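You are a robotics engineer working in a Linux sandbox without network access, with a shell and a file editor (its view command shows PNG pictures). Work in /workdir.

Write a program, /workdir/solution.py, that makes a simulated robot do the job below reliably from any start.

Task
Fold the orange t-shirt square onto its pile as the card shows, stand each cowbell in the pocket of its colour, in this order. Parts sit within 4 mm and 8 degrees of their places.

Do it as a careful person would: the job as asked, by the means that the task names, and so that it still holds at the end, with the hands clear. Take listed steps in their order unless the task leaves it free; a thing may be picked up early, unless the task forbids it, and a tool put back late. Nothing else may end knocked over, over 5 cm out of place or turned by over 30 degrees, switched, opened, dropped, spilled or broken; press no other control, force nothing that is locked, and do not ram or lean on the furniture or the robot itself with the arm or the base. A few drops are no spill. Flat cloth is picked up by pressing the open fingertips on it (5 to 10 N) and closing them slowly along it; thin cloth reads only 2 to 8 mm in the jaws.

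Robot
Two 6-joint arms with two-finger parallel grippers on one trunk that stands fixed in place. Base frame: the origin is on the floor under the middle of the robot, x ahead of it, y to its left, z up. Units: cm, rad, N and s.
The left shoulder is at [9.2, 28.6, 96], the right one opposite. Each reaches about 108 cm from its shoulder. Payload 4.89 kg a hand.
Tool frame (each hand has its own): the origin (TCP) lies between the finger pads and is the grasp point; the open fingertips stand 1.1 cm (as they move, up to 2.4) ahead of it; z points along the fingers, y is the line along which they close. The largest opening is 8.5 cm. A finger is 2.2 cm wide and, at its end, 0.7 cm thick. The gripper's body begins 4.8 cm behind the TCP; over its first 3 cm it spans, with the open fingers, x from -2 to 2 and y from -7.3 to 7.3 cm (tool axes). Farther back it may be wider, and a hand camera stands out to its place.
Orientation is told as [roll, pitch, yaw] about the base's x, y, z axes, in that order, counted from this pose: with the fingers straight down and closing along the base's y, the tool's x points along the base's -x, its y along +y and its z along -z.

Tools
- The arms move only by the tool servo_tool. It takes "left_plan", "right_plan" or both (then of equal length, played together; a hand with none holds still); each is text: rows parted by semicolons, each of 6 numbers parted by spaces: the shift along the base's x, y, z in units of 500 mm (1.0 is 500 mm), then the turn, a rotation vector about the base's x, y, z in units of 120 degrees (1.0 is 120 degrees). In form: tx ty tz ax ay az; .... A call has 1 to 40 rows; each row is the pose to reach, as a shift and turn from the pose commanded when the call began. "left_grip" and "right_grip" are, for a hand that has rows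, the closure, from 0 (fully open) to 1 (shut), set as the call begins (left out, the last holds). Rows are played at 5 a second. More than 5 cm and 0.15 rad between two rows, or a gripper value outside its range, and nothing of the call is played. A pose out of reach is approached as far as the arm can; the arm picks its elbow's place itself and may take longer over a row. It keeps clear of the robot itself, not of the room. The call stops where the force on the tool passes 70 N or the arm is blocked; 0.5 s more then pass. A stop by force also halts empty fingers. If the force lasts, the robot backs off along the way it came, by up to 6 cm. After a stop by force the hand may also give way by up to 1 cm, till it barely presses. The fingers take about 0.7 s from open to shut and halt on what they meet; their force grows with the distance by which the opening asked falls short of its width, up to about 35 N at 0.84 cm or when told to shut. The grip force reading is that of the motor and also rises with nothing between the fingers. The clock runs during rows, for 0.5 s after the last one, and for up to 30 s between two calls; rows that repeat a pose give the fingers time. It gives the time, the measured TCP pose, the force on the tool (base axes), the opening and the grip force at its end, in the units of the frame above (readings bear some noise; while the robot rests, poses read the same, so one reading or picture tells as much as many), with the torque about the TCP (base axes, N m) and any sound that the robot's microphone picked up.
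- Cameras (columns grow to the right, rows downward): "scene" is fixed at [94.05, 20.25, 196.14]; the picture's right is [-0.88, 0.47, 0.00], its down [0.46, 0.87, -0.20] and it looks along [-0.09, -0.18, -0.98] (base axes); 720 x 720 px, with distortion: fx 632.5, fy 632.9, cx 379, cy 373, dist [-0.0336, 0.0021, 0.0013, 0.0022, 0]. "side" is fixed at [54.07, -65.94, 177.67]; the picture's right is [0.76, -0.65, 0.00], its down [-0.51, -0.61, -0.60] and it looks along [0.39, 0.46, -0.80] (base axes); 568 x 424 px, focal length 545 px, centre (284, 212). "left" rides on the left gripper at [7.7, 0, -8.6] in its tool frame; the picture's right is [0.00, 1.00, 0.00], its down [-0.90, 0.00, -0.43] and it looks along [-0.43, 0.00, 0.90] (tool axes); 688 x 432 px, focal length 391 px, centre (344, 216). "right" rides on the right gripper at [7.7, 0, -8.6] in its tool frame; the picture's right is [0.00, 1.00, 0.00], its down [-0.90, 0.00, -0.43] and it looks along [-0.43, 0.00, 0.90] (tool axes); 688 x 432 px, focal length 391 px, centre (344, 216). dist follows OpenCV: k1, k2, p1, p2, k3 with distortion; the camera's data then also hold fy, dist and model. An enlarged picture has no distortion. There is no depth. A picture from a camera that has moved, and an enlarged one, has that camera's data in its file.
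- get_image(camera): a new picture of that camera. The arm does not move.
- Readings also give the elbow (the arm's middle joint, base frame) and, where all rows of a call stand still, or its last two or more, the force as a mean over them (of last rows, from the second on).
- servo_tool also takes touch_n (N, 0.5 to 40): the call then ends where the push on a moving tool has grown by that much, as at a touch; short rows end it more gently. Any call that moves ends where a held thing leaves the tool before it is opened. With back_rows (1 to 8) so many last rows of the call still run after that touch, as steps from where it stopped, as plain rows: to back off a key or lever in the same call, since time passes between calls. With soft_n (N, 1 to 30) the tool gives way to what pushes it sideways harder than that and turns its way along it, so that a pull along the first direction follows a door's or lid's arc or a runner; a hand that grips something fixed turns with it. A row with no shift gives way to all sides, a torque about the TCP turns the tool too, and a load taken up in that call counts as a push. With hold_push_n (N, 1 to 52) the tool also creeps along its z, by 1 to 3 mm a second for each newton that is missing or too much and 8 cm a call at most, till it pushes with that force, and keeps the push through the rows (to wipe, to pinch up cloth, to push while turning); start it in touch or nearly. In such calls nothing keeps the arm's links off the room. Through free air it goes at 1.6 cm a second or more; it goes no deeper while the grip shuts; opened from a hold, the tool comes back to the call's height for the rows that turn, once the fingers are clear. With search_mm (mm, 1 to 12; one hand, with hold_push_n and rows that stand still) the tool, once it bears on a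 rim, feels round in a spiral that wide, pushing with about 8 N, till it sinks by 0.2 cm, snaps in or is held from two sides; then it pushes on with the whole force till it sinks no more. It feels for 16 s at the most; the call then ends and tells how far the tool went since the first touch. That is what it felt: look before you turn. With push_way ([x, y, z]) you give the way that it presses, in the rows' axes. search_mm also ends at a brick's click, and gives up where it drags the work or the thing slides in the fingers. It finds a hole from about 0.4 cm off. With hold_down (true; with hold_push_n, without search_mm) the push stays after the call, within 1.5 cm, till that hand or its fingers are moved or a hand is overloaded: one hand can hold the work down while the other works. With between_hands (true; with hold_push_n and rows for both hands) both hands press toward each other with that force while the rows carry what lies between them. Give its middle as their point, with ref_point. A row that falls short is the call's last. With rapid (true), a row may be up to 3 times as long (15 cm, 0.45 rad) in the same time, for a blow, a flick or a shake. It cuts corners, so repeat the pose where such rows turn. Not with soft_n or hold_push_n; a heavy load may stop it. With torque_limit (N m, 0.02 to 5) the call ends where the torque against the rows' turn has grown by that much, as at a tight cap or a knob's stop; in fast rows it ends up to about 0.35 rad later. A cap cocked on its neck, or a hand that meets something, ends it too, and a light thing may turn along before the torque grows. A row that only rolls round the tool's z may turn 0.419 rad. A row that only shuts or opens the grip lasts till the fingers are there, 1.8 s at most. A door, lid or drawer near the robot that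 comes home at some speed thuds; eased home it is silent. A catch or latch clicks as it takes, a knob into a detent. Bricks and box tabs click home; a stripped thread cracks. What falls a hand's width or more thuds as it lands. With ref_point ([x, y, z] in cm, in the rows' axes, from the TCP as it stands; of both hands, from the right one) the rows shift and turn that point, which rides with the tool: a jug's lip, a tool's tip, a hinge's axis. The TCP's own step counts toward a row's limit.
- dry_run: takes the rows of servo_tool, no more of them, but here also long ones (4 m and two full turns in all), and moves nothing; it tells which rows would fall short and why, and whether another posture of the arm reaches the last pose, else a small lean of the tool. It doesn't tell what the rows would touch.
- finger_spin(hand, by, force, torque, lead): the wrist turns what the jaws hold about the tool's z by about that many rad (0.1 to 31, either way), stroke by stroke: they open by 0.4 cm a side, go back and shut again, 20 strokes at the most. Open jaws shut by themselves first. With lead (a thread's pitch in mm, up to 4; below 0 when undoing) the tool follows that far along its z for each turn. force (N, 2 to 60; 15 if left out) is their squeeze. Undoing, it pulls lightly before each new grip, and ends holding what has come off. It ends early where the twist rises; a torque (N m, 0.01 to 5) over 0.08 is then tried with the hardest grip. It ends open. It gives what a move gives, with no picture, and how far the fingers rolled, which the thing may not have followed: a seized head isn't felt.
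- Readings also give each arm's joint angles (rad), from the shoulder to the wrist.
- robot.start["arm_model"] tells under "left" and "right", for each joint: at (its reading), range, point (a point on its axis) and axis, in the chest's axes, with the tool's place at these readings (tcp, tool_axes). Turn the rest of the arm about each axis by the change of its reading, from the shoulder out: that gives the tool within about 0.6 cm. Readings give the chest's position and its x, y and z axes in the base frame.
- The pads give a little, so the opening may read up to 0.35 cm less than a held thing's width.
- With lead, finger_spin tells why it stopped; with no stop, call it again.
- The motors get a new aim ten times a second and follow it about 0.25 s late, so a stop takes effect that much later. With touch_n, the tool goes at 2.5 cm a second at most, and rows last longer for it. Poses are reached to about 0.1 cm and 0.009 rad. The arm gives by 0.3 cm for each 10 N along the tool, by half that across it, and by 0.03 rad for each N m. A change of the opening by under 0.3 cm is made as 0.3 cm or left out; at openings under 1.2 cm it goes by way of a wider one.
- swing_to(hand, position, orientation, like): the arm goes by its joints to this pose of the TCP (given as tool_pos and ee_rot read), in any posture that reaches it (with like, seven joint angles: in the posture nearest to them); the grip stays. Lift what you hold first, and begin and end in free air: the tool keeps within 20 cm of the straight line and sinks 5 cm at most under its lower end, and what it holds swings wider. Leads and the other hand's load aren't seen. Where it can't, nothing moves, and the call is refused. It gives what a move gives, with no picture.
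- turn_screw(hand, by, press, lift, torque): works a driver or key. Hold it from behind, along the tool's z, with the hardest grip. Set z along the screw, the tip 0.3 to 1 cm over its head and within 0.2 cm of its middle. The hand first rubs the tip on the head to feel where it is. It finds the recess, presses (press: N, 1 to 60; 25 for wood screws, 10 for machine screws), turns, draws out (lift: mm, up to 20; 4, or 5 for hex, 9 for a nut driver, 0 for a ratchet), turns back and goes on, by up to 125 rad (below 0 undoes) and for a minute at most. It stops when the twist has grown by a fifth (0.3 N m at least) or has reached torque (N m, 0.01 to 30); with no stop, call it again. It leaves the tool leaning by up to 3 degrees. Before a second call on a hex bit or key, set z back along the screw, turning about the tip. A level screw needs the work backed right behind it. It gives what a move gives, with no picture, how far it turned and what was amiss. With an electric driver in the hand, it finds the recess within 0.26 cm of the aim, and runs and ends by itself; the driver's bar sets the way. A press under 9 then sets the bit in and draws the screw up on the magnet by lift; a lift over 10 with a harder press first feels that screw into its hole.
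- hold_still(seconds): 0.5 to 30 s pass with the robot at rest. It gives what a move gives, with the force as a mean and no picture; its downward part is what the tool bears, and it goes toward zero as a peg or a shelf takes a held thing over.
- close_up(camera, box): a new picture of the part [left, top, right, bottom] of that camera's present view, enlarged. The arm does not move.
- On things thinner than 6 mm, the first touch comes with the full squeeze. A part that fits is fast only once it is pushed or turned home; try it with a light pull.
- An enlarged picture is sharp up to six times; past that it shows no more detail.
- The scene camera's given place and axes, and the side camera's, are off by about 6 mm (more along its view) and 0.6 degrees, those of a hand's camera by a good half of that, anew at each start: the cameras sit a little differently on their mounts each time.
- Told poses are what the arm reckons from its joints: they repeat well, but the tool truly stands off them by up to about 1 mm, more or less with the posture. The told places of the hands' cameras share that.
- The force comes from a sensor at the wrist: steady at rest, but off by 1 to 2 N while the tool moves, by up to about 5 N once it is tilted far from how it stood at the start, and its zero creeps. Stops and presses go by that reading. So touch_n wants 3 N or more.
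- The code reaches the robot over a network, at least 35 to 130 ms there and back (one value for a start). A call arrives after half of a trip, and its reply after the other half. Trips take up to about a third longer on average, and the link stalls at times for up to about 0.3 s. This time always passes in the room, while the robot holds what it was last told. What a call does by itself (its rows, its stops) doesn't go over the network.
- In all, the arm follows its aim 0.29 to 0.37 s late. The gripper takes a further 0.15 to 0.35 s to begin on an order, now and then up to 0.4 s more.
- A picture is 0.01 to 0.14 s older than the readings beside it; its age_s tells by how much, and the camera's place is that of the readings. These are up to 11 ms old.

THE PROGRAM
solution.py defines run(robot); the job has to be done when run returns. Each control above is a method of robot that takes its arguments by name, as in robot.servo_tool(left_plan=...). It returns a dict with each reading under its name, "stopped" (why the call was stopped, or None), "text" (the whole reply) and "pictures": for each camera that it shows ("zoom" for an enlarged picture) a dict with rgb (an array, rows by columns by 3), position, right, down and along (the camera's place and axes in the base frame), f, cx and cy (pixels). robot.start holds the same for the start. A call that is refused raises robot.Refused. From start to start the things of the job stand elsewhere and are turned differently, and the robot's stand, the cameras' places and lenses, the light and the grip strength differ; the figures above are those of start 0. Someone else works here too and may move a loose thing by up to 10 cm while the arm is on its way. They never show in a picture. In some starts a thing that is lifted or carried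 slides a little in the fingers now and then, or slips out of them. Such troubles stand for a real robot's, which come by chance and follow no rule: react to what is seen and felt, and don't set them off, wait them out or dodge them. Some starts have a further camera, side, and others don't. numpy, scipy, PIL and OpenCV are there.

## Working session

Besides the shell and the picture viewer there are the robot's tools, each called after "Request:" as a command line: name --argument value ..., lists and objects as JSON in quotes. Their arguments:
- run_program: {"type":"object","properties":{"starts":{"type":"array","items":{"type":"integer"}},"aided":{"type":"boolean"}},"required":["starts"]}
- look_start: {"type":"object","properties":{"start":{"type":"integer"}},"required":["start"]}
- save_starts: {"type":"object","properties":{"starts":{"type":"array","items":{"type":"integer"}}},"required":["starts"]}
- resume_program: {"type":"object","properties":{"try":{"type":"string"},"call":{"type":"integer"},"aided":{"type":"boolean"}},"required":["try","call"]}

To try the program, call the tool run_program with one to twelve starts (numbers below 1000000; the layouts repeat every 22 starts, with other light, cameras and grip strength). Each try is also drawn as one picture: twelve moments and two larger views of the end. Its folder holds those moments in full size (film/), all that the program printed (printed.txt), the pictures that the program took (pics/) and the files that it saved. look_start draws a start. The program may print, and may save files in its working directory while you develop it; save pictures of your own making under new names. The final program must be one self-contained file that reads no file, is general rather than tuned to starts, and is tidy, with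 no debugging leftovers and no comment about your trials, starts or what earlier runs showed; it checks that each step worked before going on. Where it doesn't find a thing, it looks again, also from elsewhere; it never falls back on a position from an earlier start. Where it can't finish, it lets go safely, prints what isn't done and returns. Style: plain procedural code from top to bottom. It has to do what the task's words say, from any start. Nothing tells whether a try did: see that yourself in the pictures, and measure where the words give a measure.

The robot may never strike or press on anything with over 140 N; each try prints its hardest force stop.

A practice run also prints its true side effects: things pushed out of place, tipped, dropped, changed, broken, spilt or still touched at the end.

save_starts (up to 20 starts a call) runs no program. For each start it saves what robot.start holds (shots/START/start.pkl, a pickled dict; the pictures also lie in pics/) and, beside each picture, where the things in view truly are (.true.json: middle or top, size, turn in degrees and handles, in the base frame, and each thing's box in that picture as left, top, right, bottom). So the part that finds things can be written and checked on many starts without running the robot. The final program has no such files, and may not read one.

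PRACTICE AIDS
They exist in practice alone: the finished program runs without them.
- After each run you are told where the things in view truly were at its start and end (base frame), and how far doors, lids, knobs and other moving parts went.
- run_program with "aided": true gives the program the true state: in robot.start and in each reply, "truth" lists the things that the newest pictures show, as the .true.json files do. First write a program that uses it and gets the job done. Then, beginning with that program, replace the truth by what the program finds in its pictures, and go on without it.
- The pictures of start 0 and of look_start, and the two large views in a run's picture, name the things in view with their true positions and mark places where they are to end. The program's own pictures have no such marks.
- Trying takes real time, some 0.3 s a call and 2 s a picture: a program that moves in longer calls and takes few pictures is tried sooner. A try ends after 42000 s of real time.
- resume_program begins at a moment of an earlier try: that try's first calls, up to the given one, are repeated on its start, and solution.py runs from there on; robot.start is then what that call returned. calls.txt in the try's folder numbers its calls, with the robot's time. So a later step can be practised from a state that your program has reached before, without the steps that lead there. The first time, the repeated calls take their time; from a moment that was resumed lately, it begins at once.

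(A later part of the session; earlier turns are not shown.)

```bash
cd /workdir && cat src/b_see.py src/c_find.py
```

```text
# ---------------------------------------------------------------- pictures

def in_table_frame(picture, camera):
    """A picture's data in the table's frame. A hand's camera is placed by what it saw of its fingers."""
    shot = dict(picture, camera=camera, position=state["axes"].T @ (picture["position"] - state["origin"]))
    for name in ("right", "down", "along"):
        shot[name] = state["axes"].T @ picture[name]
    if camera in state["mount"]:
        position, turn = measured(camera)
        shot["position"] = position + turn @ state["mount"][camera]
    return shot


def take(camera):
    """A new picture from a hand. Its first ones also calibrate that camera."""
    picture = state["robot"].get_image(camera=camera)["pictures"][camera]
    if camera not in state["mount"] and opening(camera) > OPEN - 0.2:
        note_mount(camera, picture)
    if camera not in state["tint"]:
        note_tint(in_table_frame(picture, camera), (30, -60), (28, 58))
    return in_table_frame(picture, camera)


def pixels(shot, points):
    """Where points fall in a picture, as column and row."""
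    ray = points - shot["position"]
    depth = np.maximum(ray @ shot["along"], 1e-3)
    x, y = np.clip(ray @ shot["right"] / depth, -3, 3), np.clip(ray @ shot["down"] / depth, -3, 3)
    if shot.get("dist") is not None:
        k1, k2, p1, p2, k3 = shot["dist"]
        r2 = x * x + y * y
        gain = 1 + k1 * r2 + k2 * r2 ** 2 + k3 * r2 ** 3
        x, y = x * gain + 2 * p1 * x * y + p2 * (r2 + 2 * x * x), y * gain + p1 * (r2 + 2 * y * y) + 2 * p2 * x * y
    return np.stack([shot["f"] * x + shot["cx"] - 0.5, shot.get("fy", shot["f"]) * y + shot["cy"] - 0.5], -1)


def plan_view(shot, middle, half, height=0.0, scale=6):
    """A picture redrawn as a map of the plane at this height; x runs down the rows, y along the columns."""
    half = np.broadcast_to(half, 2)
    axes = [middle[i] - half[i] + np.arange(int(2 * half[i] * scale) + 1) / scale for i in (0, 1)]
    places = np.stack(np.meshgrid(*axes, indexing="ij"), -1)
    where = pixels(shot, np.dstack([places, np.full(places.shape[:2], height)])).astype(np.float32)
    clear = np.ones(shot["rgb"].shape[:2], np.uint8)
    if shot["camera"] in HANDS:
        for side in (-1, 1):
            fingers = np.array([(0.28, 0.25), (0.32, 0.13), (0.44, 0.13), (0.72, 0.38), (1.0, 0.44), (1.0, 0.6), (0.42, 0.6)])
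            cv2.fillPoly(clear, [(fingers * (side, 1) * shot["f"] + (shot["cx"], shot["cy"])).astype(np.int32)], 0)
    rgb = cv2.remap(cv2.GaussianBlur(shot["rgb"], (0, 0), 0.8), where, None, cv2.INTER_LINEAR)
    logs = np.log(rgb.astype(np.float32) + 3)
    eye = shot["position"]
    return {"rgb": rgb, "places": places, "scale": scale, "light": logs.mean(-1),
            "behind": eye[:2] + (places - eye[:2]) * eye[2] / (eye[2] - height),
            "seen": cv2.remap(clear, where, None, cv2.INTER_NEAREST) > 0,
            "chroma": logs[..., ::2] - logs[..., 1:2] - state["tint"].get(shot["camera"], 0.0)}


def note_tint(shot, middle, half):
    """Takes the table top, the bluest large thing in view, as a camera's colour reference."""
    state["tint"].pop(shot["camera"], None)
    view = plan_view(shot, middle, half, scale=2)
    chroma = view["chroma"][view["seen"] & (view["light"] > np.log(45))]
    if len(chroma) < 100:
        raise Trouble("the table is not in view")
    blueness = 2 * chroma[:, 1] - chroma[:, 0]
    low, high = np.percentile(blueness, [85, 96])
    tint = np.median(chroma[(blueness >= low) & (blueness <= high)], 0)
    state["tint"][shot["camera"]] = np.median(chroma[np.linalg.norm(chroma - tint, axis=1) < 0.15], 0)


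def opened(mask, size):
    disc = cv2.getStructuringElement(cv2.MORPH_ELLIPSE, (int(size) | 1, int(size) | 1))
    return cv2.morphologyEx(mask.astype(np.uint8), cv2.MORPH_OPEN, disc) > 0


def grown(mask, size):
    disc = cv2.getStructuringElement(cv2.MORPH_ELLIPSE, (int(size) | 1, int(size) | 1))
    return cv2.dilate(mask.astype(np.uint8), disc) > 0


def blobs(mask, least):
    """The connected parts of a mask with at least so many pixels, largest first."""
    _, labels, stats, _ = cv2.connectedComponentsWithStats(mask.astype(np.uint8))
    return [labels == i + 1 for i in np.argsort(-stats[1:, 4]) if stats[i + 1, 4] >= least]


def edge_field(shot):
    """For each pixel the edge's strength (0 to 1) and its direction, as a vector at twice the angle."""
    if "edges" not in shot:
        logs = np.log(cv2.GaussianBlur(shot["rgb"].astype(np.float32), (0, 0), 1.1) + 12)
        light = logs.mean(-1, keepdims=True)
        channels = light + 2.0 * (logs - light)
        dx, dy = (cv2.Sobel(channels, -1, *order) / 8 for order in ((1, 0), (0, 1)))
        field = np.dstack([(dy * dy - dx * dx).mean(-1), (-2 * dx * dy).mean(-1)])
        strength = np.linalg.norm(field, axis=-1, keepdims=True) ** 0.5 + 1e-6
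        shot["edges"] = field / strength / (strength + 0.05)
    return shot["edges"]


def edge_match(shot, outline, shifts):
    """How well an outline, under each of the shifts, lies on the picture's edges."""
    ends = pixels(shot, outline)
    run = (ends[:, 1] - ends[:, 0]) @ (1, 1j)
    way = run ** 2 / (np.abs(run) ** 2 + 1e-9)
    weight = np.abs(run) * np.all((ends[:, 0] > 0) & (ends[:, 0] < shot["rgb"].shape[1::-1]), 1)
    weight /= max(weight.sum(), 0.4 * np.abs(run).sum())
    found = cv2.remap(edge_field(shot), pixels(shot, outline.mean(1) + shifts[:, None]).astype(np.float32), None, cv2.INTER_LINEAR)
    return found[..., 0] @ (way.real * weight) + found[..., 1] @ (way.imag * weight)


def grid(span, step, dimensions=2):
    marks = np.arange(-round(span / step), round(span / step) + 1) * step
    return np.stack(np.meshgrid(*[marks] * dimensions, *[[0.0]] * (3 - dimensions)), -1).reshape(-1, 3)


def best_fit(shot, outline_at, place, yaws, span, step):
    """The score, place and yaw at which an outline fits best, searched first widely and then finely."""
    best = (-1.0, place, 0.0)
    for _ in range(3):
        shifts = grid(span, step)
        for yaw in yaws:
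            scores = edge_match(shot, outline_at(place, yaw), shifts)
            if scores.max() > best[0]:
                best = scores.max(), place + shifts[np.argmax(scores), :2], yaw
        score, place, yaw = best
        span, step, yaws = step, step / 2.5, yaw + (yaws[1] - yaws[0]) * np.array([-0.8, -0.4, 0, 0.4, 0.8])
        best = (-1.0, place, yaw)
    return score, place, yaw


def note_mount(hand, picture):
    """Finds where a hand's camera really sits, from the edges of the open fingers in its picture."""
    turn = state["axes"] @ measured(hand)[1]
    shot = dict(picture, position=CAMERA_MOUNT, **{name: turn.T @ picture[name] for name in ("right", "down", "along")})
    lines = ([(1.1, 4.44, 1.0), (1.1, 4.44, -2.65)], [(1.1, 4.96, 1.0), (1.1, 4.96, -2.65), (1.1, 4.44, -2.65)],
             [(1.1, 4.96, 1.1), (1.1, 4.26, 1.1)], [(-1.0, 4.26, 0.6), (-1.0, 4.26, -1.85)],
             [(0.8, 4.26, 1.02), (-0.7, 4.26, 1.02)])
    outline = np.vstack([pieces(np.multiply(line, (1, side, 1))) for line in lines for side in (-1, 1)])
    shift = np.zeros(3)
    for span, step in ((1.2, 0.1), (0.14, 0.02)):
        shifts = shift + grid(span, step, 3)
        scores = edge_match(shot, outline, shifts)
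        shift = shifts[np.argmax(scores)]
    if scores.max() > 0.5:
        state["mount"][hand] = CAMERA_MOUNT - shift


def look_pose(hand, place, distance, slant=15.0, yaw=None):
    """A pose whose camera sees the place from this distance, in the picture's free upper half."""
    if yaw is None:
        yaw = bearing(place - state["shoulder"][hand][:2])
    for slant in np.arange(slant, 60, 3):
        turn = grip_turn(yaw, slant - 17)
        eye = np.array([*(place - distance * np.sin(np.radians(slant)) * heading(yaw)),
                        distance * np.cos(np.radians(slant))])
        pose = eye - turn @ CAMERA_MOUNT, turn
        if posture(hand, pose)[0] > 1.5:
            break
    return pose


def look(place, distance, slant=15.0, yaw=None, hand=None):
    """A picture of a place, by default from the nearer hand; the other hand gets out of the way."""
    place = np.asarray(place, float)
    hand = hand or nearer_hand(place)
    travel({hand: look_pose(hand, place, distance, slant, yaw)}, {hand: OPEN})
    return take(hand)


# ---------------------------------------------------------------- the table

def top_and_rim(view):
    """The table's blue top, and whatever is as warm in colour as its wooden rim."""
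    top = view["seen"] & (np.linalg.norm(view["chroma"], axis=-1) < 0.2) & (view["light"] > np.log(30))
    return opened(top, 1.5 * view["scale"]), view["seen"] & (view["chroma"][..., 0] > 0.3)


def table_edge(view, axis):
    """Where the table's front edge (axis 0) or left end (axis 1) lies, and how many cm of it show."""
    top, rim = top_and_rim(view)
    inward, gap = (1, -1)[axis], round(0.6 * view["scale"])
    counts = (np.roll(top, -inward * gap, axis) & np.roll(rim, inward * gap, axis)).sum(1 - axis)
    counts[:gap + 1] = counts[-gap - 1:] = 0
    best = np.argmax(counts)
    near = slice(max(best - 2 * gap, 0), best + 2 * gap + 1)
    offsets = view["places"].mean(1 - axis)[near, axis]
    return np.average(offsets, weights=counts[near] + 1e-6) - inward * TABLE_RIM, counts[best] / view["scale"]


def set_frame(corner, angle):
    state["origin"], state["axes"] = np.array([*corner, TABLE_TOP]), about_z(angle)
    state["shoulder"] = {hand: state["axes"].T @ ((6.0, 42.0 * SIDE[hand], 96.0) - state["origin"]) for hand in HANDS}
    state["aim"] = {hand: measured(hand) for hand in HANDS}


def shift_frame(shift):
    set_frame((state["origin"] + state["axes"] @ (*shift, 0))[:2], bearing(state["axes"][:, 0]))


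def find_table(picture):
    """Sets the frame roughly, from the scene camera's picture. Tells whether the table's corner was found."""
    set_frame((0.0, 0.0), 0.0)
    shot = in_table_frame(picture, "scene")
    note_tint(shot, (85, -15), (55, 75))
    view = plan_view(shot, (90, -15), (75, 115), scale=3)
    top, rim = top_and_rim(view)
    edges = view["places"][grown(top, 3) & ~top & grown(rim, 5)]

    def sharpness(angle):
        return sum(np.sum(np.histogram(edges @ heading(angle + turn), np.arange(-220, 220, 0.7))[0] ** 2.0)
                   for turn in (0, 90))

    angle = max(np.arange(0, 90, 0.25), key=sharpness)
    spread = view["places"][blobs(top, 1)[0]]
    set_frame((0.0, 0.0), min(angle, angle - 90, key=lambda depth: np.std(spread @ heading(depth))))
    view = plan_view(in_table_frame(picture, "scene"), (45, -10), (75, 110), scale=4)
    (front, front_length), (end, end_length) = table_edge(view, 0), table_edge(view, 1)
    shift_frame((front, end))
    return front_length > 30 and end_length > 11



def on_table(places, margin=0.0):
    middle = np.array([TABLE_DEPTH, -TABLE_WIDTH]) / 2
    return to_rectangle(places, middle, 0.0, np.abs(middle)) < -margin


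def nearest_colour(chroma, names):
    """For each chroma, the index of the name that it resembles most."""
    return np.linalg.norm(chroma[..., None, :] - np.array([CHROMA[name] for name in names]), axis=-1).argmin(-1)


def chroma_inside(shot, corners):
    """The colour of the part of a picture that these points span. Its palest pixels, the glare, don't count."""
    mask = np.zeros(shot["rgb"].shape[:2], np.uint8)
    cv2.fillConvexPoly(mask, cv2.convexHull(pixels(shot, corners).astype(np.int32)), 1)
    if not mask.any():
        return np.zeros(2)
    rgb = shot["rgb"][mask > 0] + 3.0
    chroma = np.log(rgb[:, ::2] / rgb[:, 1:2]) - state["tint"][shot["camera"]]
    return np.median(chroma[np.argsort(-np.linalg.norm(chroma, axis=1))[:len(chroma) // 2 + 1]], 0)


# ---------------------------------------------------------------- finding the board

def box(middle, yaw, half, height):
    corners = np.array([(1, 1), (-1, 1), (-1, -1), (1, -1)]) * half @ about_z(yaw)[:2, :2].T + middle
    return np.column_stack([corners, np.full(4, height)])


def pocket_place(board, index):
    return board[0] + (index - 2) * POCKET_PITCH * heading(board[1] + 90)


def board_outline(place, yaw):
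    lines = [box(place, yaw, BOARD_HALF, POCKET_FLOOR)]
    for index in range(5):
        lines += [box(pocket_place((place, yaw), index), yaw, half, POCKET_RIM) for half in ((2.4, 1.79), (2.0, 1.42))]
    return np.vstack([pieces(line, True, 0.5) for line in lines])


def fit_board(shot, board, span):
    """The board's middle and yaw (across its length) near a guess, or None."""
    score, place, yaw = best_fit(shot, board_outline, board[0], board[1] + np.arange(-3, 4) * 2.0, span, 0.2)
    return (place, yaw) if score > 0.33 else None


def spot_board(shot):
    """Searches a whole picture for the board: a bar of its size that is not coloured like the table."""
    view = plan_view(shot, (30, -45), (40, 55), 2.0, 2)
    odd = (view["seen"] & on_table(view["places"], -1) & (np.linalg.norm(view["chroma"], axis=-1) > 0.22)).astype(np.float32)
    window = grid(16, 0.5)[:, 1::-1].reshape(65, 65, 2)
    best = (0.0,)
    for yaw in range(0, 180, 5):
        gap = to_rectangle(window, np.zeros(2), yaw, BOARD_HALF)
        inside, around = gap < -0.3, (gap > 0.5) & (gap < 2.5)
        scores = cv2.filter2D(odd, -1, (inside / inside.sum() - around / around.sum()).astype(np.float32))
        if scores.max() > best[0]:
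            best = scores.max(), view["places"].reshape(-1, 2)[scores.argmax()], yaw
    if best[0] < 0.55 or not view["seen"][to_rectangle(view["places"], *best[1:], BOARD_HALF + (0, 3)) < 0].all():
        return None
    return fit_board(shot, best[1:], 2.0)


def pocket_colours(shot, board):
    """The pockets' colours along the board, or None unless they are the five of the bells."""
    chroma = [chroma_inside(shot, box(pocket_place(board, index), board[1], (1.5, 1.0), 2.1)) for index in range(5)]
    names = [COLOURS[index] for index in nearest_colour(np.array(chroma), COLOURS)]
    return names if len(set(names)) == 5 else None


# ---------------------------------------------------------------- finding the bells

def bell_rings():
    """Points on the bell's mouth, shoulder and crown; x is its long side and z runs up to its loop."""
    angles = np.radians(np.arange(0, 360, 15))
    oval = np.column_stack([np.sign(part) * np.abs(part) ** 0.59 for part in (np.cos(angles), np.sin(angles))] + [np.ones(24)])
    return np.vstack([oval * ring for ring in ((1.81, 1.25, 0.0), (1.42, 0.99, 4.0), (1.24, 0.88, 4.4))])


BELL_BODY = bell_rings()
BELL_LOOP = np.array([(-0.86, 0, 4.5), (-0.86, 0, 5.52), (-0.61, 0, 5.77), (0.61, 0, 5.77), (0.86, 0, 5.52), (0.86, 0, 4.5)])
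LYING = Rotation.from_euler("zy", [90, 94], degrees=True).as_matrix()


def bell_pose(place, yaw, floor=0.0, lying=False):
    """The pose of the middle of the mouth of a bell that stands or lies at this place."""
    turn = about_z(yaw) @ LYING if lying else about_z(yaw)
    return np.array([*(place - 2.95 * turn[:2, 2]), floor + 1.25 * lying]), turn


def bell_place(pose):
    return pose[0][:2] + 2.95 * pose[1][:2, 2]


def stands(pose):
    return pose[1][2, 2] > 0.9


def bell_outline(shot, pose):
    body, loop = (points @ pose[1].T + pose[0] for points in (BELL_BODY, BELL_LOOP))
    hull = cv2.convexHull(pixels(shot, body).astype(np.float32), returnPoints=False)[:, 0]
    wire = pieces(loop)
    across = np.cross(wire[:, 1] - wire[:, 0], wire[:, 0] - shot["position"])
    across = 0.15 * (across / np.linalg.norm(across, axis=1, keepdims=True))[:, None]
    crown = [pieces(body[-24:], True)] if stands(pose) else []
    return np.vstack([pieces(body[hull], True), wire + across, wire - across, *crown])


def bell_colour(shot, pose):
    core = (BELL_BODY * (0.7, 0.7, 0.8) + (0, 0, 0.6)) @ pose[1].T + pose[0]
    names = (*COLOURS, "cloth")
    return names[nearest_colour(chroma_inside(shot, core), names)]


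def fit_bell(shot, place, span, floor=0.0, lay=False):
    """The score and pose of the bell that fits best near a place; in doubt it stands or lies as it did before."""
    fits = []
    for lying in (False, True):
        score, found, yaw = best_fit(shot, lambda at, yaw: bell_outline(shot, bell_pose(at, yaw, floor, lying)),
                                     place, np.arange(0, 180 + 180 * lying, 15.0), span, 0.2)
        fits.append((score * (1.0 if lying == lay else 0.85), bell_pose(found, yaw, floor, lying)))
    return max(fits, key=lambda fit: fit[0])


def spot_bell(shot, colour, middle, half):
    """Searches a part of the table for a bell: tries its outline on each patch that has its colour."""
    view = plan_view(shot, middle, half, 2.2, 4)
    to_board = to_rectangle(view["places"], *state["board"], BOARD_HALF)
    free = ~grown(~view["seen"], 5) & on_table(view["places"], -1) & (to_board > 0.6)
    kinds = nearest_colour(view["chroma"], CHROMA)
    patches = kinds == COLOURS.index(colour)
    if colour == "silver":
        ground = cv2.medianBlur((view["light"] * 40).astype(np.uint8), 31) / 40
        patches &= ~grown(opened(~patches, 3), 5)
        patches &= (np.abs(view["light"] - ground) > 0.25) | (view["chroma"][..., 0] > 0.13)
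    lay = colour in state["bells"] and not stands(state["bells"][colour])
    fits = [fit_bell(shot, view["places"][patch].mean(0), 1.8, lay=lay)
            for patch in blobs(grown(opened(patches & free, 2), 3), 18)[:5]]
    fits = [fit for fit in fits if fit[0] > 0.38 and bell_colour(shot, fit[1]) == colour]
    return max(fits, key=lambda fit: fit[0], default=(0.0, None))


# ---------------------------------------------------------------- finding cloth

def cloth_mask(view):
    """Where a view shows orange cloth, its print included."""
    red, blue, scale = view["chroma"][..., 0], view["chroma"][..., 1], view["scale"]
    inland = on_table(view["behind"], TABLE_RIM + 0.7) & view["seen"]
    warm = (red > 0.42) & (blue < -0.3) & (inland | (red + blue / 3 > 0.4))
    orange = opened(warm & view["seen"] & (nearest_colour(view["chroma"], ("cloth", "gold", "red")) == 0), 0.5 * scale)
    if orange.any():
        pale = (red > 0.25) & (red + blue > 0.04) & (view["light"] > np.median(view["light"][orange]) + 0.3)
        orange |= opened(pale, 0.4 * scale) & grown(orange, 6 * scale)
    gaps = ~grown(~grown(orange, 5 * scale), 5 * scale)
    printed = (np.linalg.norm(view["chroma"], axis=-1) > 0.17) & inland
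    return opened(orange | opened(gaps & printed, 0.5 * scale), 0.5 * scale)


def outline_of(view, mask):
    contour = max(cv2.findContours(mask.astype(np.uint8), cv2.RETR_EXTERNAL, cv2.CHAIN_APPROX_NONE)[0], key=len)[:, 0]
    return view["places"][contour[:, 1], contour[:, 0]]


def rectangle_of(outline, near_yaw=0.0):
    """The smallest rectangle round an outline as middle, yaw and half sizes; of its four yaws, the nearest."""
    yaw = near_yaw + wrap(cv2.minAreaRect(outline.astype(np.float32))[2] - near_yaw, 90)
    local = outline @ about_z(yaw)[:2, :2]
    return about_z(yaw)[:2, :2] @ (local.max(0) + local.min(0)) / 2, yaw, np.ptp(local, axis=0) / 2


def cloth_bodies(shot):
    """The outlines of the bulky pieces of cloth in a picture, largest first."""
    view = plan_view(shot, (21, -75), (24, 48), 3.0, 3)
    mask = cloth_mask(view)
    for hole in blobs(~mask, 1)[1:]:
        mask |= hole
    return [outline_of(view, part) for part in blobs(opened(mask, 9 * 3), 120 * 9)]


def shirt_outline(shot, middle, half, height):
    """The outline of the loose shirt, or None."""
    view = plan_view(shot, middle, half, height, 6)
    places = view["places"]
    apart = (to_rectangle(places, *state["pile"]) > 0.8) & (to_rectangle(places, *state["board"], BOARD_HALF) > 1.0)
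    parts = blobs(opened(cloth_mask(view) & apart, 7), 150 * 36)
    return outline_of(view, parts[0]) if parts else None


def heap_ends(outline):
    """The corner of the sleeve that sticks out beside the heap's deepest notch, and the tip opposite to it."""
    hull = np.sort(cv2.convexHull(outline.astype(np.float32), returnPoints=False)[:, 0])
    bays = [np.take(outline, range(a, b + 1), 0, mode="wrap") for a, b in zip(hull, [*hull[1:], hull[0] + len(outline)])]
    bay = max(bays, key=lambda points: to_segment(points, points[0], points[-1]).sum())
    middle = outline.mean(0)
    sleeve = max(bay[0], bay[-1], key=lambda end: wrap(bearing(end - middle) - bearing(bay.mean(0) - middle)))
    axis = bearing(middle - sleeve)
    return outline[np.argmin(outline @ heading(axis - 15))], outline[np.argmax(outline @ heading(axis + 12))]


def pile_rectangle(shot, middle, height):
    """The pile's top as a rectangle whose yaw points from the print to the collar, or None."""
    view = plan_view(shot, middle, 26, height - 0.8, 5)
    mask = cloth_mask(view)
    if "packet" in state:
        mask &= to_rectangle(view["behind"], *state["packet"]) > 0.3
    for hole in blobs(~mask, 1)[1:]:
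        mask |= hole
    parts = [rectangle_of(outline_of(view, part)) for part in blobs(opened(mask, 9 * 5), 250 * 25)]
    if not parts:
        return None
    middle, yaw, half = min(parts, key=lambda part: np.linalg.norm(part[0] - middle))
    inside = to_rectangle(view["places"], middle, yaw, half) < -1.5
    printed = view["places"][inside & (view["chroma"][..., 0] < 0.4)]
    yaws = yaw + np.array([0, 180]) + 90 * (half[1] > half[0])
    away = middle - printed.mean(0) if len(printed) else heading(0)
    return middle, wrap(max(yaws, key=lambda angle: away @ heading(angle))), np.sort(half)[::-1]


# ---------------------------------------------------------------- surveys

def spot_bell_on_board(shot, colour):
    fits = [fit_bell(shot, pocket_place(state["board"], index), 3.0, POCKET_RIM - 0.3) for index in range(5)]
    fits = [fit for fit in fits if fit[0] > 0.38 and bell_colour(shot, fit[1]) == colour]
    return max(fits, key=lambda fit: fit[0], default=(0.0, None))


def survey(shot=None):
    """Finds the board and every bell that isn't in its pocket, from further viewpoints while one is missing."""
    views = [((16, -24), 54, 0.0), ((42, -24), 50, 0.0), ((18, -56), 50, None), ((10, -12), 36, None),
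             ((10, -38), 36, None), ((30, -12), 36, None), ((30, -38), 36, None), ((22, -85), 50, None)]
    if state["astray"]:
        views.insert(1, (state["board"][0], 34, None))
    board, bells = None, {}
    for index, (place, distance, yaw) in enumerate(views):
        if index or shot is None:
            shot = look(place, distance, yaw=yaw)
        if board is None:
            board = spot_board(shot)
            if board is None or "pockets" not in state and not pocket_colours(shot, board):
                board = None
                continue
            note_board(shot, board)
            bells = {colour: pocket_pose(colour) for colour in state["seated"]}
        for colour in set(COLOURS) - set(bells):
            score, pose = spot_bell(shot, colour, place, (30, 40))
            beside = pose is not None and to_rectangle(bell_place(pose), *state["board"], BOARD_HALF) < 7
            if colour in state["astray"] and (beside or pose is None and distance < 40):
                pose = max((score, pose), spot_bell_on_board(shot, colour), key=lambda fit: fit[0])[1]
            if pose is not None:
                bells[colour] = pose
        if len(bells) == len(COLOURS):
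            break
    if board is None:
        raise Trouble("the board with the pockets cannot be found")
    state["bells"] = bells


def note_board(shot, board):
    """Keeps the board's pose, always counted from the same end, and on first sight its pockets' colours."""
    if "pockets" in state:
        board = board[0], state["board"][1] + wrap(board[1] - state["board"][1], 180)
    else:
        state["pockets"] = pocket_colours(shot, board)
    state["board"] = board


def pocket_pose(colour):
    return bell_pose(pocket_place(state["board"], state["pockets"].index(colour)), state["board"][1], POCKET_FLOOR)


def survey_cloth():
    """Finds the pile and the loose shirt; the pile is the bigger of the two."""
    for place, distance in (((20, -80), 54), ((18, -70), 60), ((22, -95), 50)):
        bodies = cloth_bodies(look(place, distance, yaw=0.0, hand="right"))
        if len(bodies) >= 2:
            state["pile"], state["heap"] = rectangle_of(bodies[0]), bodies[1]
            return
    raise Trouble("the shirt and its pile cannot be found")


def first_survey():
    """Finds the table, puts the frame on its corner as a hand's camera sees it, and finds the things."""
    if not find_table(state["robot"].start["pictures"]["scene"]):
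        travel({})
        if not find_table(state["robot"].get_image(camera="scene")["pictures"]["scene"]):
            raise Trouble("the table cannot be found")
    shot = look((16, -24), 54, yaw=0.0)
    edges = table_edge(plan_view(shot, (0, -25), (7, 22)), 0), table_edge(plan_view(shot, (22, 0), (18, 7)), 1)
    shift = np.array([offset if length > 12 else 0.0 for offset, length in edges])
    shift_frame(shift)
    survey(dict(shot, position=shot["position"] - (*shift, 0)))
    survey_cloth()
```

```bash
cd /workdir && cat src/d_things.py
```

```text
# ---------------------------------------------------------------- room for the hand

def slab(middle, yaw, half, height):
    """Points all over a level rectangle."""
    local = np.stack(np.meshgrid(*[np.linspace(-size, size, int(2 * size) + 2) for size in half]), -1).reshape(-1, 2)
    return np.column_stack([local @ about_z(yaw)[:2, :2].T + middle, np.full(len(local), height)])


def obstacles(without):
    """Points on all things on the table but one."""
    bell = np.vstack([BELL_BODY[::2], (BELL_BODY[:24:2] + BELL_BODY[24:48:2]) / 2, BELL_LOOP])
    parts = [bell @ pose[1].T + pose[0] for colour, pose in state["bells"].items() if colour != without]
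    parts.append(slab(*state["pile"], PILE_HEIGHT + 2.5))
    if without != "board":
        parts += [slab(*state["board"], BOARD_HALF, height) for height in (1.2, POCKET_RIM)]
    if "heap" in state:
        middle = state["heap"].mean(0)
        parts += [np.insert(middle + (state["heap"][::2] - middle) * size, 2, height, 1)
                  for size, height in ((1.3, 0.8), (1.0, 3.0), (0.8, 6.0))]
    return np.vstack(parts)


def hand_boxes(width):
    """Middles and half sizes of boxes round the pads, the links, the body, the wrist and the camera."""
    ahead = tips_ahead(width)
    return (np.array([(0, 0, ahead - 1.9), (0, 0, ahead - 5.5), (0, 0, -6.4), (0, 0, -18), (7.0, 0, -9.5)]),
            np.array([(1.1, width / 2 + 0.75, 1.9), (1.4, width / 2 + 2.5, 1.7), (2.0, 5.6 + width / 5, 1.6),
                      (4.2, 4.4, 10), (2.8, 3.0, 2.2)]))


def over_table(pose, width):
    middles, halves = hand_boxes(width)
    return (pose[0][2] + middles @ pose[1][2] - halves @ np.abs(pose[1][2])).min()


def has_room(hand, pose, width, points, spare=1.0):
    """Whether the hand reaches a pose and touches neither the table nor any of the points there."""
    if lean_of(pose[1]) > 58 or over_table(pose, width) < 0.15 or not reaches(hand, pose, spare):
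        return False
    middles, halves = hand_boxes(width)
    local = (points[np.linalg.norm(points - pose[0], axis=1) < 22] - pose[0]) @ pose[1]
    return np.linalg.norm(np.maximum(np.abs(local[:, None] - middles) - halves, 0), axis=-1).min(initial=9) > 0.4


def awkwardness(hand, pose):
    """A cost for a pose: rolled far, near the end of the reach or over on the other arm's side."""
    spare, roll, _ = posture(hand, pose)
    return max(0, abs(roll) - 60) / 20 + max(0, 6 - spare) / 2 + 3 * (hand != nearer_hand(pose[0][:2]))


# ---------------------------------------------------------------- carrying bells

def bell_grasps(pose):
    """Ways to hold a bell, the best first, as hand, pose and the bell's width between the fingers."""
    if stands(pose):
        yaw = bearing(pose[1][:, 0])
        kinds = [(yaw + turn, lean, along, (2.5, 3.6)[turn % 180 > 0], 4 * (turn % 180 > 0) + abs(lean) / 6 + 3 * (along > 3))
                 for turn in (0, 90, 180, 270) for lean in (0, 14, -14, 26, -26, 36) for along in (2.7, 3.6)]
    else:
        mouth = bearing(-pose[1][:, 2])
        kinds = [(mouth + turn, lean, 2.4, 3.6, cost) for turn, lean, cost in (
            (0, 38, 0), (180, -52, 0), (0, 0, 5), (180, 0, 5), (0, 20, 8), (180, 25, 8), (180, 37, 10))]
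    found = []
    for yaw, lean, along, width, cost in kinds:
        turn, point = grip_turn(yaw, lean), pose[0] + along * pose[1][:, 2]
        grasp = tips_at(point, point[2], turn, width - 0.4)
        floor = pose[0][2] - 1.25 * (not stands(pose))
        grasp = backed(grasp, -1.0 + max(0.0, floor + 0.3 - over_table(backed(grasp, -1.0), 2.5)) / -turn[2, 2])
        found += [(cost + awkwardness(hand, grasp), hand, grasp, width) for hand in HANDS if reaches(hand, grasp)]
    return [way[1:] for way in sorted(found, key=lambda way: way[0])]


def plan_carry(colour, goals):
    """The hand, its grasp, the bell's width and the first of the goals that it can be taken to, or None."""
    pose, points = state["bells"][colour], obstacles(colour)
    for hand, grasp, width in bell_grasps(pose):
        if has_room(hand, grasp, width + 2.0, points) and reaches(hand, backed(grasp, 8)):
            for goal in goals:
                there = carried(grasp, pose, goal)
                if has_room(hand, there, width + 1.1, points) and reaches(hand, shifted(there, UP * 8)):
                    return hand, grasp, width, goal
    return None


def pick_bell(colour, goals):
    """Looks at a bell from just above and takes it. Returns the plan for it, or None if it isn't in the hand."""
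    hand, grasp, width, _ = plan_carry(colour, goals)
    travel({hand: backed(grasp, 8)}, {hand: OPEN})
    shot, old = take(hand), state["bells"][colour]
    score, pose = fit_bell(shot, bell_place(old), 3.0, old[0][2] - 1.25 * (not stands(old)), not stands(old))
    if score < 0.36:
        return None
    state["bells"][colour] = pose
    plan = plan_carry(colour, goals) if stands(pose) == stands(old) else None
    if plan is None:
        return None
    hand, grasp, width, goal = plan
    if angle_between(grasp, state["aim"][hand]) > 17 or hand != shot["camera"]:
        travel({hand: backed(grasp, 8)})
    move(hand, [backed(grasp, 6)], widths={hand: width + 2.0}, hold=2)
    if move(hand, [grasp], step=0.5, hold=1, touch_n=6):
        set_fingers({hand: 0.0}, 4)
        if width - 1.4 < opening(hand) < width + 0.2:
            state["aim"][hand] = measured(hand)
            return hand, measured(hand), width, goal
    let_go_of_bell(hand, width)
    return None


def let_go_of_bell(hand, width):
    set_fingers({hand: width + 1.1}, 3)
    move(hand, [backed(state["aim"][hand], 5), raised(backed(state["aim"][hand], 5))], step=3)


def carry_height(colour, start, end):
    """How far above the table a carried bell stays clear of what stands along its way."""
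    points = obstacles(colour)
    beside = to_segment(points[:, :2], start, end)
    return 1.5 + max(points[beside < 4.5, 2].max(initial=0), points[beside < 11, 2].max(initial=0) - 4)


def lower_bell(hand, pose):
    """Lowers the held bell till it touches. Returns how far above the pose that is, or None if nothing is there."""
    if move(hand, [shifted(pose, UP * 1.1)], step=0.5, touch_n=6):
        if move(hand, [shifted(pose, -UP * 0.7)], step=0.2, touch_n=4):
            return None
    return measured(hand)[0][2] - pose[0][2]


def held_bell(shot, hand, expected):
    """The pose of the bell in the hand, which may have slid or swung between the pads."""
    position, turn = measured(hand)
    shifts = grid(1.0, 0.05)[:, [0, 2, 1]] @ turn.T
    best = (0.3, expected)
    for swing in range(-24, 25, 2):
        swung = Rotation.from_rotvec(turn[:, 1] * np.radians(swing)).as_matrix()
        pose = carried(expected, (position, turn), (position, swung @ turn))
        scores = edge_match(shot, bell_outline(shot, pose), shifts) - 0.15 * np.abs(shifts @ turn[:, 0])
        if scores.max() > best[0]:
            best = scores.max(), shifted(pose, shifts[scores.argmax()])
    return best[1]


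def carry_bell(colour, goals, into_pocket=False):
    """Takes a bell to the first of the goals that it can get to. Tells whether it was set down there."""
    plan = pick_bell(colour, goals)
    if plan is None:
        return False
    hand, grasp, width, goal = plan
    pose = state["bells"][colour]
    there = carried(grasp, pose, goal)
    height = carry_height(colour, bell_place(pose), bell_place(goal)) + 1.5 * (not stands(pose))
    way = [shifted(grasp, UP * max(1.5, height - pose[0][2])), shifted(there, UP * max(2.2, height - goal[0][2]))]
    done = move(hand, way + [shifted(there, UP * 2.2)], step=3, hold=1) and opening(hand) > 1.0
    if done and into_pocket:
        done = seat_held_bell(hand, colour, carried(pose, grasp, measured(hand)), goal)
    elif done:
        done = lower_bell(hand, there) is not None
    state["astray"].discard(colour)
    if not done:
        state["astray"].add(colour)
        if opening(hand) > 1.0 and move(hand, [raised(state["aim"][hand], tips_of(way[1])[2]), way[0], shifted(grasp, UP * 1.5)], step=3):
            lower_bell(hand, grasp)
    let_go_of_bell(hand, width)
    return done


def seat_held_bell(hand, colour, expected, goal):
    """Measures the held bell and the board in one picture, then feels the bell into its pocket."""
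    shot = take(hand)
    board = fit_board(shot, state["board"], 0.8)
    if board is None:
        return False
    note_board(shot, board)
    yaw = state["board"][1] + 180 * (goal[1][:2, 0] @ heading(state["board"][1]) < 0)
    goal = pocket_pose(colour)[0], about_z(yaw)
    state["aim"][hand] = measured(hand)
    there = carried(measured(hand), held_bell(shot, hand, expected), goal)
    for offset in sorted(grid(0.5, 0.25), key=np.linalg.norm)[:13]:
        pose = shifted(there, goal[1] @ offset)
        move(hand, [shifted(pose, UP * 1.2)], step=1, hold=1)
        gap = lower_bell(hand, pose)
        if gap is None or gap < 0.25:
            return gap is not None
        move(hand, [shifted(state["aim"][hand], UP * 0.7)])
    return False


def gap_to(areas, places):
    return np.min([to_rectangle(places, *area) for area in areas], axis=0)


def free_spots(colour, keep_off, near):
    """Places to set a bell down outside some areas: those near a place and with room round them first."""
    places = grid(34, 1.5)[:, :2] + (34, -34)
    points = obstacles(colour)
    room = np.min(np.linalg.norm(places[:, None] - points[points[:, 2] < 2, :2], axis=-1), 1)
    reach = np.min([np.linalg.norm(places - state["shoulder"][hand][:2], axis=1) for hand in HANDS], 0)
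    good = on_table(places, 3.0) & (room > 3.2) & (gap_to([(*state["board"], BOARD_HALF), *keep_off], places) > 3.2)
    cost = np.linalg.norm(places - near, axis=1) + 3 * np.maximum(0, 7 - room) + 2 * np.maximum(0, np.abs(reach - 70) - 16)
    return places[good][np.argsort(cost[good])][:40]


def set_aside(colour, keep_off, near=None):
    """Stands a bell on a free spot. One that lies so that it can't be stood up is first turned round or drawn into the open."""
    pose, points = state["bells"][colour], obstacles(colour)
    spots = free_spots(colour, keep_off, bell_place(pose) if near is None else near)
    yaw = bearing(pose[1][:, 0]) if stands(pose) else bearing(pose[1][:, 2]) - 90
    turns = (0, 30, -30, 60, -60, 90, -90, 120, -120, 150, -150, 180)
    goals = [bell_pose(spot, yaw + turn) for spot in spots for turn in turns]
    if not stands(pose) and not plan_carry(colour, goals):
        inward = bearing(state["shoulder"][nearer_hand(bell_place(pose))][:2] - bell_place(pose))
        goals = [bell_pose(spot, inward + turn, lying=True) for spot in spots[::2] for turn in turns[:5]]
        goals = [goal for goal in goals if any(
            grasp[1][:, 2] @ goal[1][:, 2] < -0.5 and reaches(hand, backed(grasp, 8), 3) and has_room(hand, grasp, OPEN, points)
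            for hand, grasp, _ in bell_grasps(goal))]
    if plan_carry(colour, goals):
        carry_bell(colour, goals)
        return True
    return not stands(pose) and drag_bell(colour)


def drag_bell(colour):
    """Presses shut fingertips on a lying bell and draws it away from what hems it in. Tells whether there is room for that."""
    pose, points = state["bells"][colour], obstacles(colour)
    place = bell_place(pose) - 0.7 * pose[1][:2, 2]
    spots = [spot for spot in free_spots(colour, [], place) if np.linalg.norm(spot - place) > 3.5]
    presses = [(hand, within_reach(hand, tips_at(place, pose[0][2] + 2.2, grip_turn(yaw)))) for hand in HANDS for yaw in range(0, 360, 30)]
    presses = [(hand, press) for hand, press in presses if has_room(hand, press, 0.0, points, 0.5)]
    if not spots or not presses:
        return False
    spot = max(spots, key=lambda spot: min(3.0, to_segment(points[:, :2], place + 1.5 * unit(spot - place), spot).min()))
    hand, press = min(presses, key=lambda way: awkwardness(*way) + lean_of(way[1][1]) / 5)
    travel({hand: shifted(press, UP * 5)}, {hand: 0.0}, hold=3)
    if not move(hand, [press, shifted(press, -UP * 2)], step=0.5, touch_n=4):
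        here = state["aim"][hand]
        move(hand, [here] * 3 + [shifted(here, np.append(spot - place, 0))], step=1, hold_push_n=4, push_way=[0, 0, -1])
    move(hand, [raised(state["aim"][hand])], step=2)
    return True


# ---------------------------------------------------------------- sliding the board

def board_way(start, end):
    return [(start[0] + (end[0] - start[0]) * share, start[1] + (end[1] - start[1]) * share) for share in np.linspace(0, 1, 9)]


def swept(start, end, offset):
    """The areas that the board, and a hand that holds it this far from its middle, pass over."""
    way = board_way(start, end)
    return ([(*board, BOARD_HALF) for board in way]
            + [(middle + offset * heading(yaw + 90), yaw, np.array([6.6, 1.5])) for middle, yaw in way])


def plan_slide(goal):
    """The hand, the offset of its grasp and its poses for sliding the board to a goal: past the fewest bells."""
    bells = np.array([bell_place(pose) for pose in state["bells"].values()])
    plans = []
    for offset in (0, 2.7, -2.7, 5.4, -5.4, 8.1, -8.1, 10.8, -10.8):
        hits = np.sum(gap_to(swept(state["board"], goal, offset), bells) < 2.4)
        for hand, side, lean in ((hand, side, lean) for hand in HANDS for side in (90, -90) for lean in (0, 18, 32)):
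            poses = [tips_at(middle + offset * heading(yaw + 90), 0.5 + 0.018 * lean, grip_turn(yaw + side, lean), 6.6)
                     for middle, yaw in board_way(state["board"], goal)]
            if all(reaches(hand, pose) and over_table(pose, OPEN - 0.5) > 0.15 for pose in poses[::4]):
                cost = 10 * hits + abs(offset) / 3 + lean / 6 + max(awkwardness(hand, pose) for pose in poses[::4])
                plans.append((cost, hand, offset, poses))
    return min(plans, key=lambda plan: plan[0])[1:] if plans else None


def slide_board(goal):
    """Looks at the board from just above, takes it across its width and slides it along the table."""
    hand, _, poses = plan_slide(goal)
    travel({hand: backed(poses[0], 14)}, {hand: OPEN})
    shot = take(hand)
    board = fit_board(shot, state["board"], 1.0)
    if board is None:
        return
    note_board(shot, board)
    hand, _, poses = plan_slide(goal)
    travel({hand: backed(poses[0], 7)}, {hand: OPEN - 0.5})
    if move(hand, poses[:1], step=0.5, touch_n=6):
        set_fingers({hand: 6.0}, 3)
        if opening(hand) > 6.15:
            move(hand, poses, step=1.5, hold=1)
    set_fingers({hand: OPEN - 0.5}, 3)
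    move(hand, [backed(state["aim"][hand], 7)])


def board_refuge(area):
    """The place outside an area to which the board is slid with the least ado."""
    middle, yaw = state["board"]
    shifts = grid(40, 1.0)[:, :2]
    shifts = shifts[on_table(middle + shifts, 4.0)]
    bells = np.array([bell_place(pose) for pose in state["bells"].values()])
    staying = bells[to_rectangle(bells, *area) > 3.0]
    reach = np.min([np.linalg.norm(middle + shifts - state["shoulder"][hand][:2], axis=1) for hand in HANDS], 0)
    choices = []
    for turn in range(-90, 91, 10):
        rim = pieces(box(middle, yaw + turn, BOARD_HALF, 0), True, 2.0)[:, 0, :2] + shifts[:, None]
        overhang = np.maximum(rim[..., 1].max(1), -3 * rim[..., 0].min(1)).clip(0)
        hits = np.zeros((len(shifts), len(staying)), bool)
        for share in np.linspace(0, 1, 6):
            hits |= to_rectangle(staying - share * shifts[:, None], middle, yaw + share * turn, BOARD_HALF) < 2.4
        cost = np.linalg.norm(shifts, axis=1) + abs(turn) / 4 + 8 * hits.sum(1) + 1.5 * overhang + 2 * (reach - 88).clip(0)
        cost[(to_rectangle(rim, *area).min(1) < 0.7) | (overhang > 2.0)] = np.inf
        choices += [(cost[index], middle + shifts[index], yaw + turn) for index in np.argsort(cost)[:40:13] if np.isfinite(cost[index])]
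    for _, *goal in sorted(choices, key=lambda choice: choice[0]):
        if plan_slide(goal) is not None:
            return goal
    raise Trouble("there is no room on the table to fold the shirt")


def arrange(goal_of_board, keep_off):
    """Slides the board to where the function goal_of_board says, and takes the bells out of its way and the areas."""
    for _ in range(16):
        goal, areas = goal_of_board(), []
        if goal is not None:
            plan = plan_slide(goal)
            if plan is None:
                raise Trouble("the board is out of reach")
            areas = swept(state["board"], goal, plan[1])
        blocking = [colour for colour, pose in state["bells"].items()
                    if areas and gap_to(areas, bell_place(pose)) < 2.4 or keep_off and gap_to(keep_off, bell_place(pose)) < 2.6]
        if blocking:
            if not any(set_aside(colour, areas + keep_off) for colour in blocking):
                raise Trouble("a cowbell is in the way and cannot be moved")
        elif goal is not None:
            slide_board(goal)
        else:
            return
        survey()
    raise Trouble("the board and the cowbells don't get to their places")


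def clear_area(area):
    def refuge():
        inside = to_rectangle(slab(*state["board"], BOARD_HALF, 0)[:, :2], *area).min() < -0.3
        if inside and "board's home" not in state:
            state["board's home"] = state["board"]
        return board_refuge(area) if inside else None

    arrange(refuge, [area])


def put_board_back():
    def home():
        middle, yaw = state.get("board's home", state["board"])
        astray = np.linalg.norm(middle - state["board"][0]) > 1.5 or abs(yaw - state["board"][1]) > 6
        return (middle, yaw) if astray else None

    survey()
    arrange(home, [])


# ---------------------------------------------------------------- the bells into their pockets

def check_pockets():
    """Looks at the board from close by. Tells whether all bells stand in their pockets, and notes those that don't."""
    middle, yaw = state["board"]
    outward = bearing(middle - state["shoulder"][nearer_hand(middle)][:2])
    shot = look(middle, 34, 12, outward + wrap(yaw - outward, 180))
    board = fit_board(shot, state["board"], 1.0) or spot_board(shot)
    if board is None:
        return False
    note_board(shot, board)
    for colour in COLOURS:
        goal = pocket_pose(colour)
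        score, pose = fit_bell(shot, bell_place(goal), 1.0, POCKET_FLOOR)
        off, turned = np.linalg.norm(pose[0] - goal[0]), abs(wrap(bearing(pose[1][:, 0]) - board[1], 180))
        if score < 0.35 or not stands(pose) or off > 0.4 or turned > 9 or bell_colour(shot, pose) != colour:
            state["seated"].remove(colour)
            state["astray"].add(colour)
    return len(state["seated"]) == len(COLOURS)


def seat_bells():
    for _ in range(24):
        waiting = [colour for colour in COLOURS if colour not in state["seated"] and colour in state["bells"]]
        for colour in waiting:
            pocket = pocket_pose(colour)
            goals = [pocket, (pocket[0], about_z(180) @ pocket[1])]
            if stands(state["bells"][colour]) and plan_carry(colour, goals):
                if carry_bell(colour, goals, into_pocket=True):
                    state["seated"].add(colour)
                break
        else:
            any(set_aside(colour, [], state["board"][0]) for colour in waiting)
        if len(state["seated"]) == len(COLOURS) and check_pockets():
            return
        survey()
    raise Trouble("a cowbell cannot be found, taken or seated")
```

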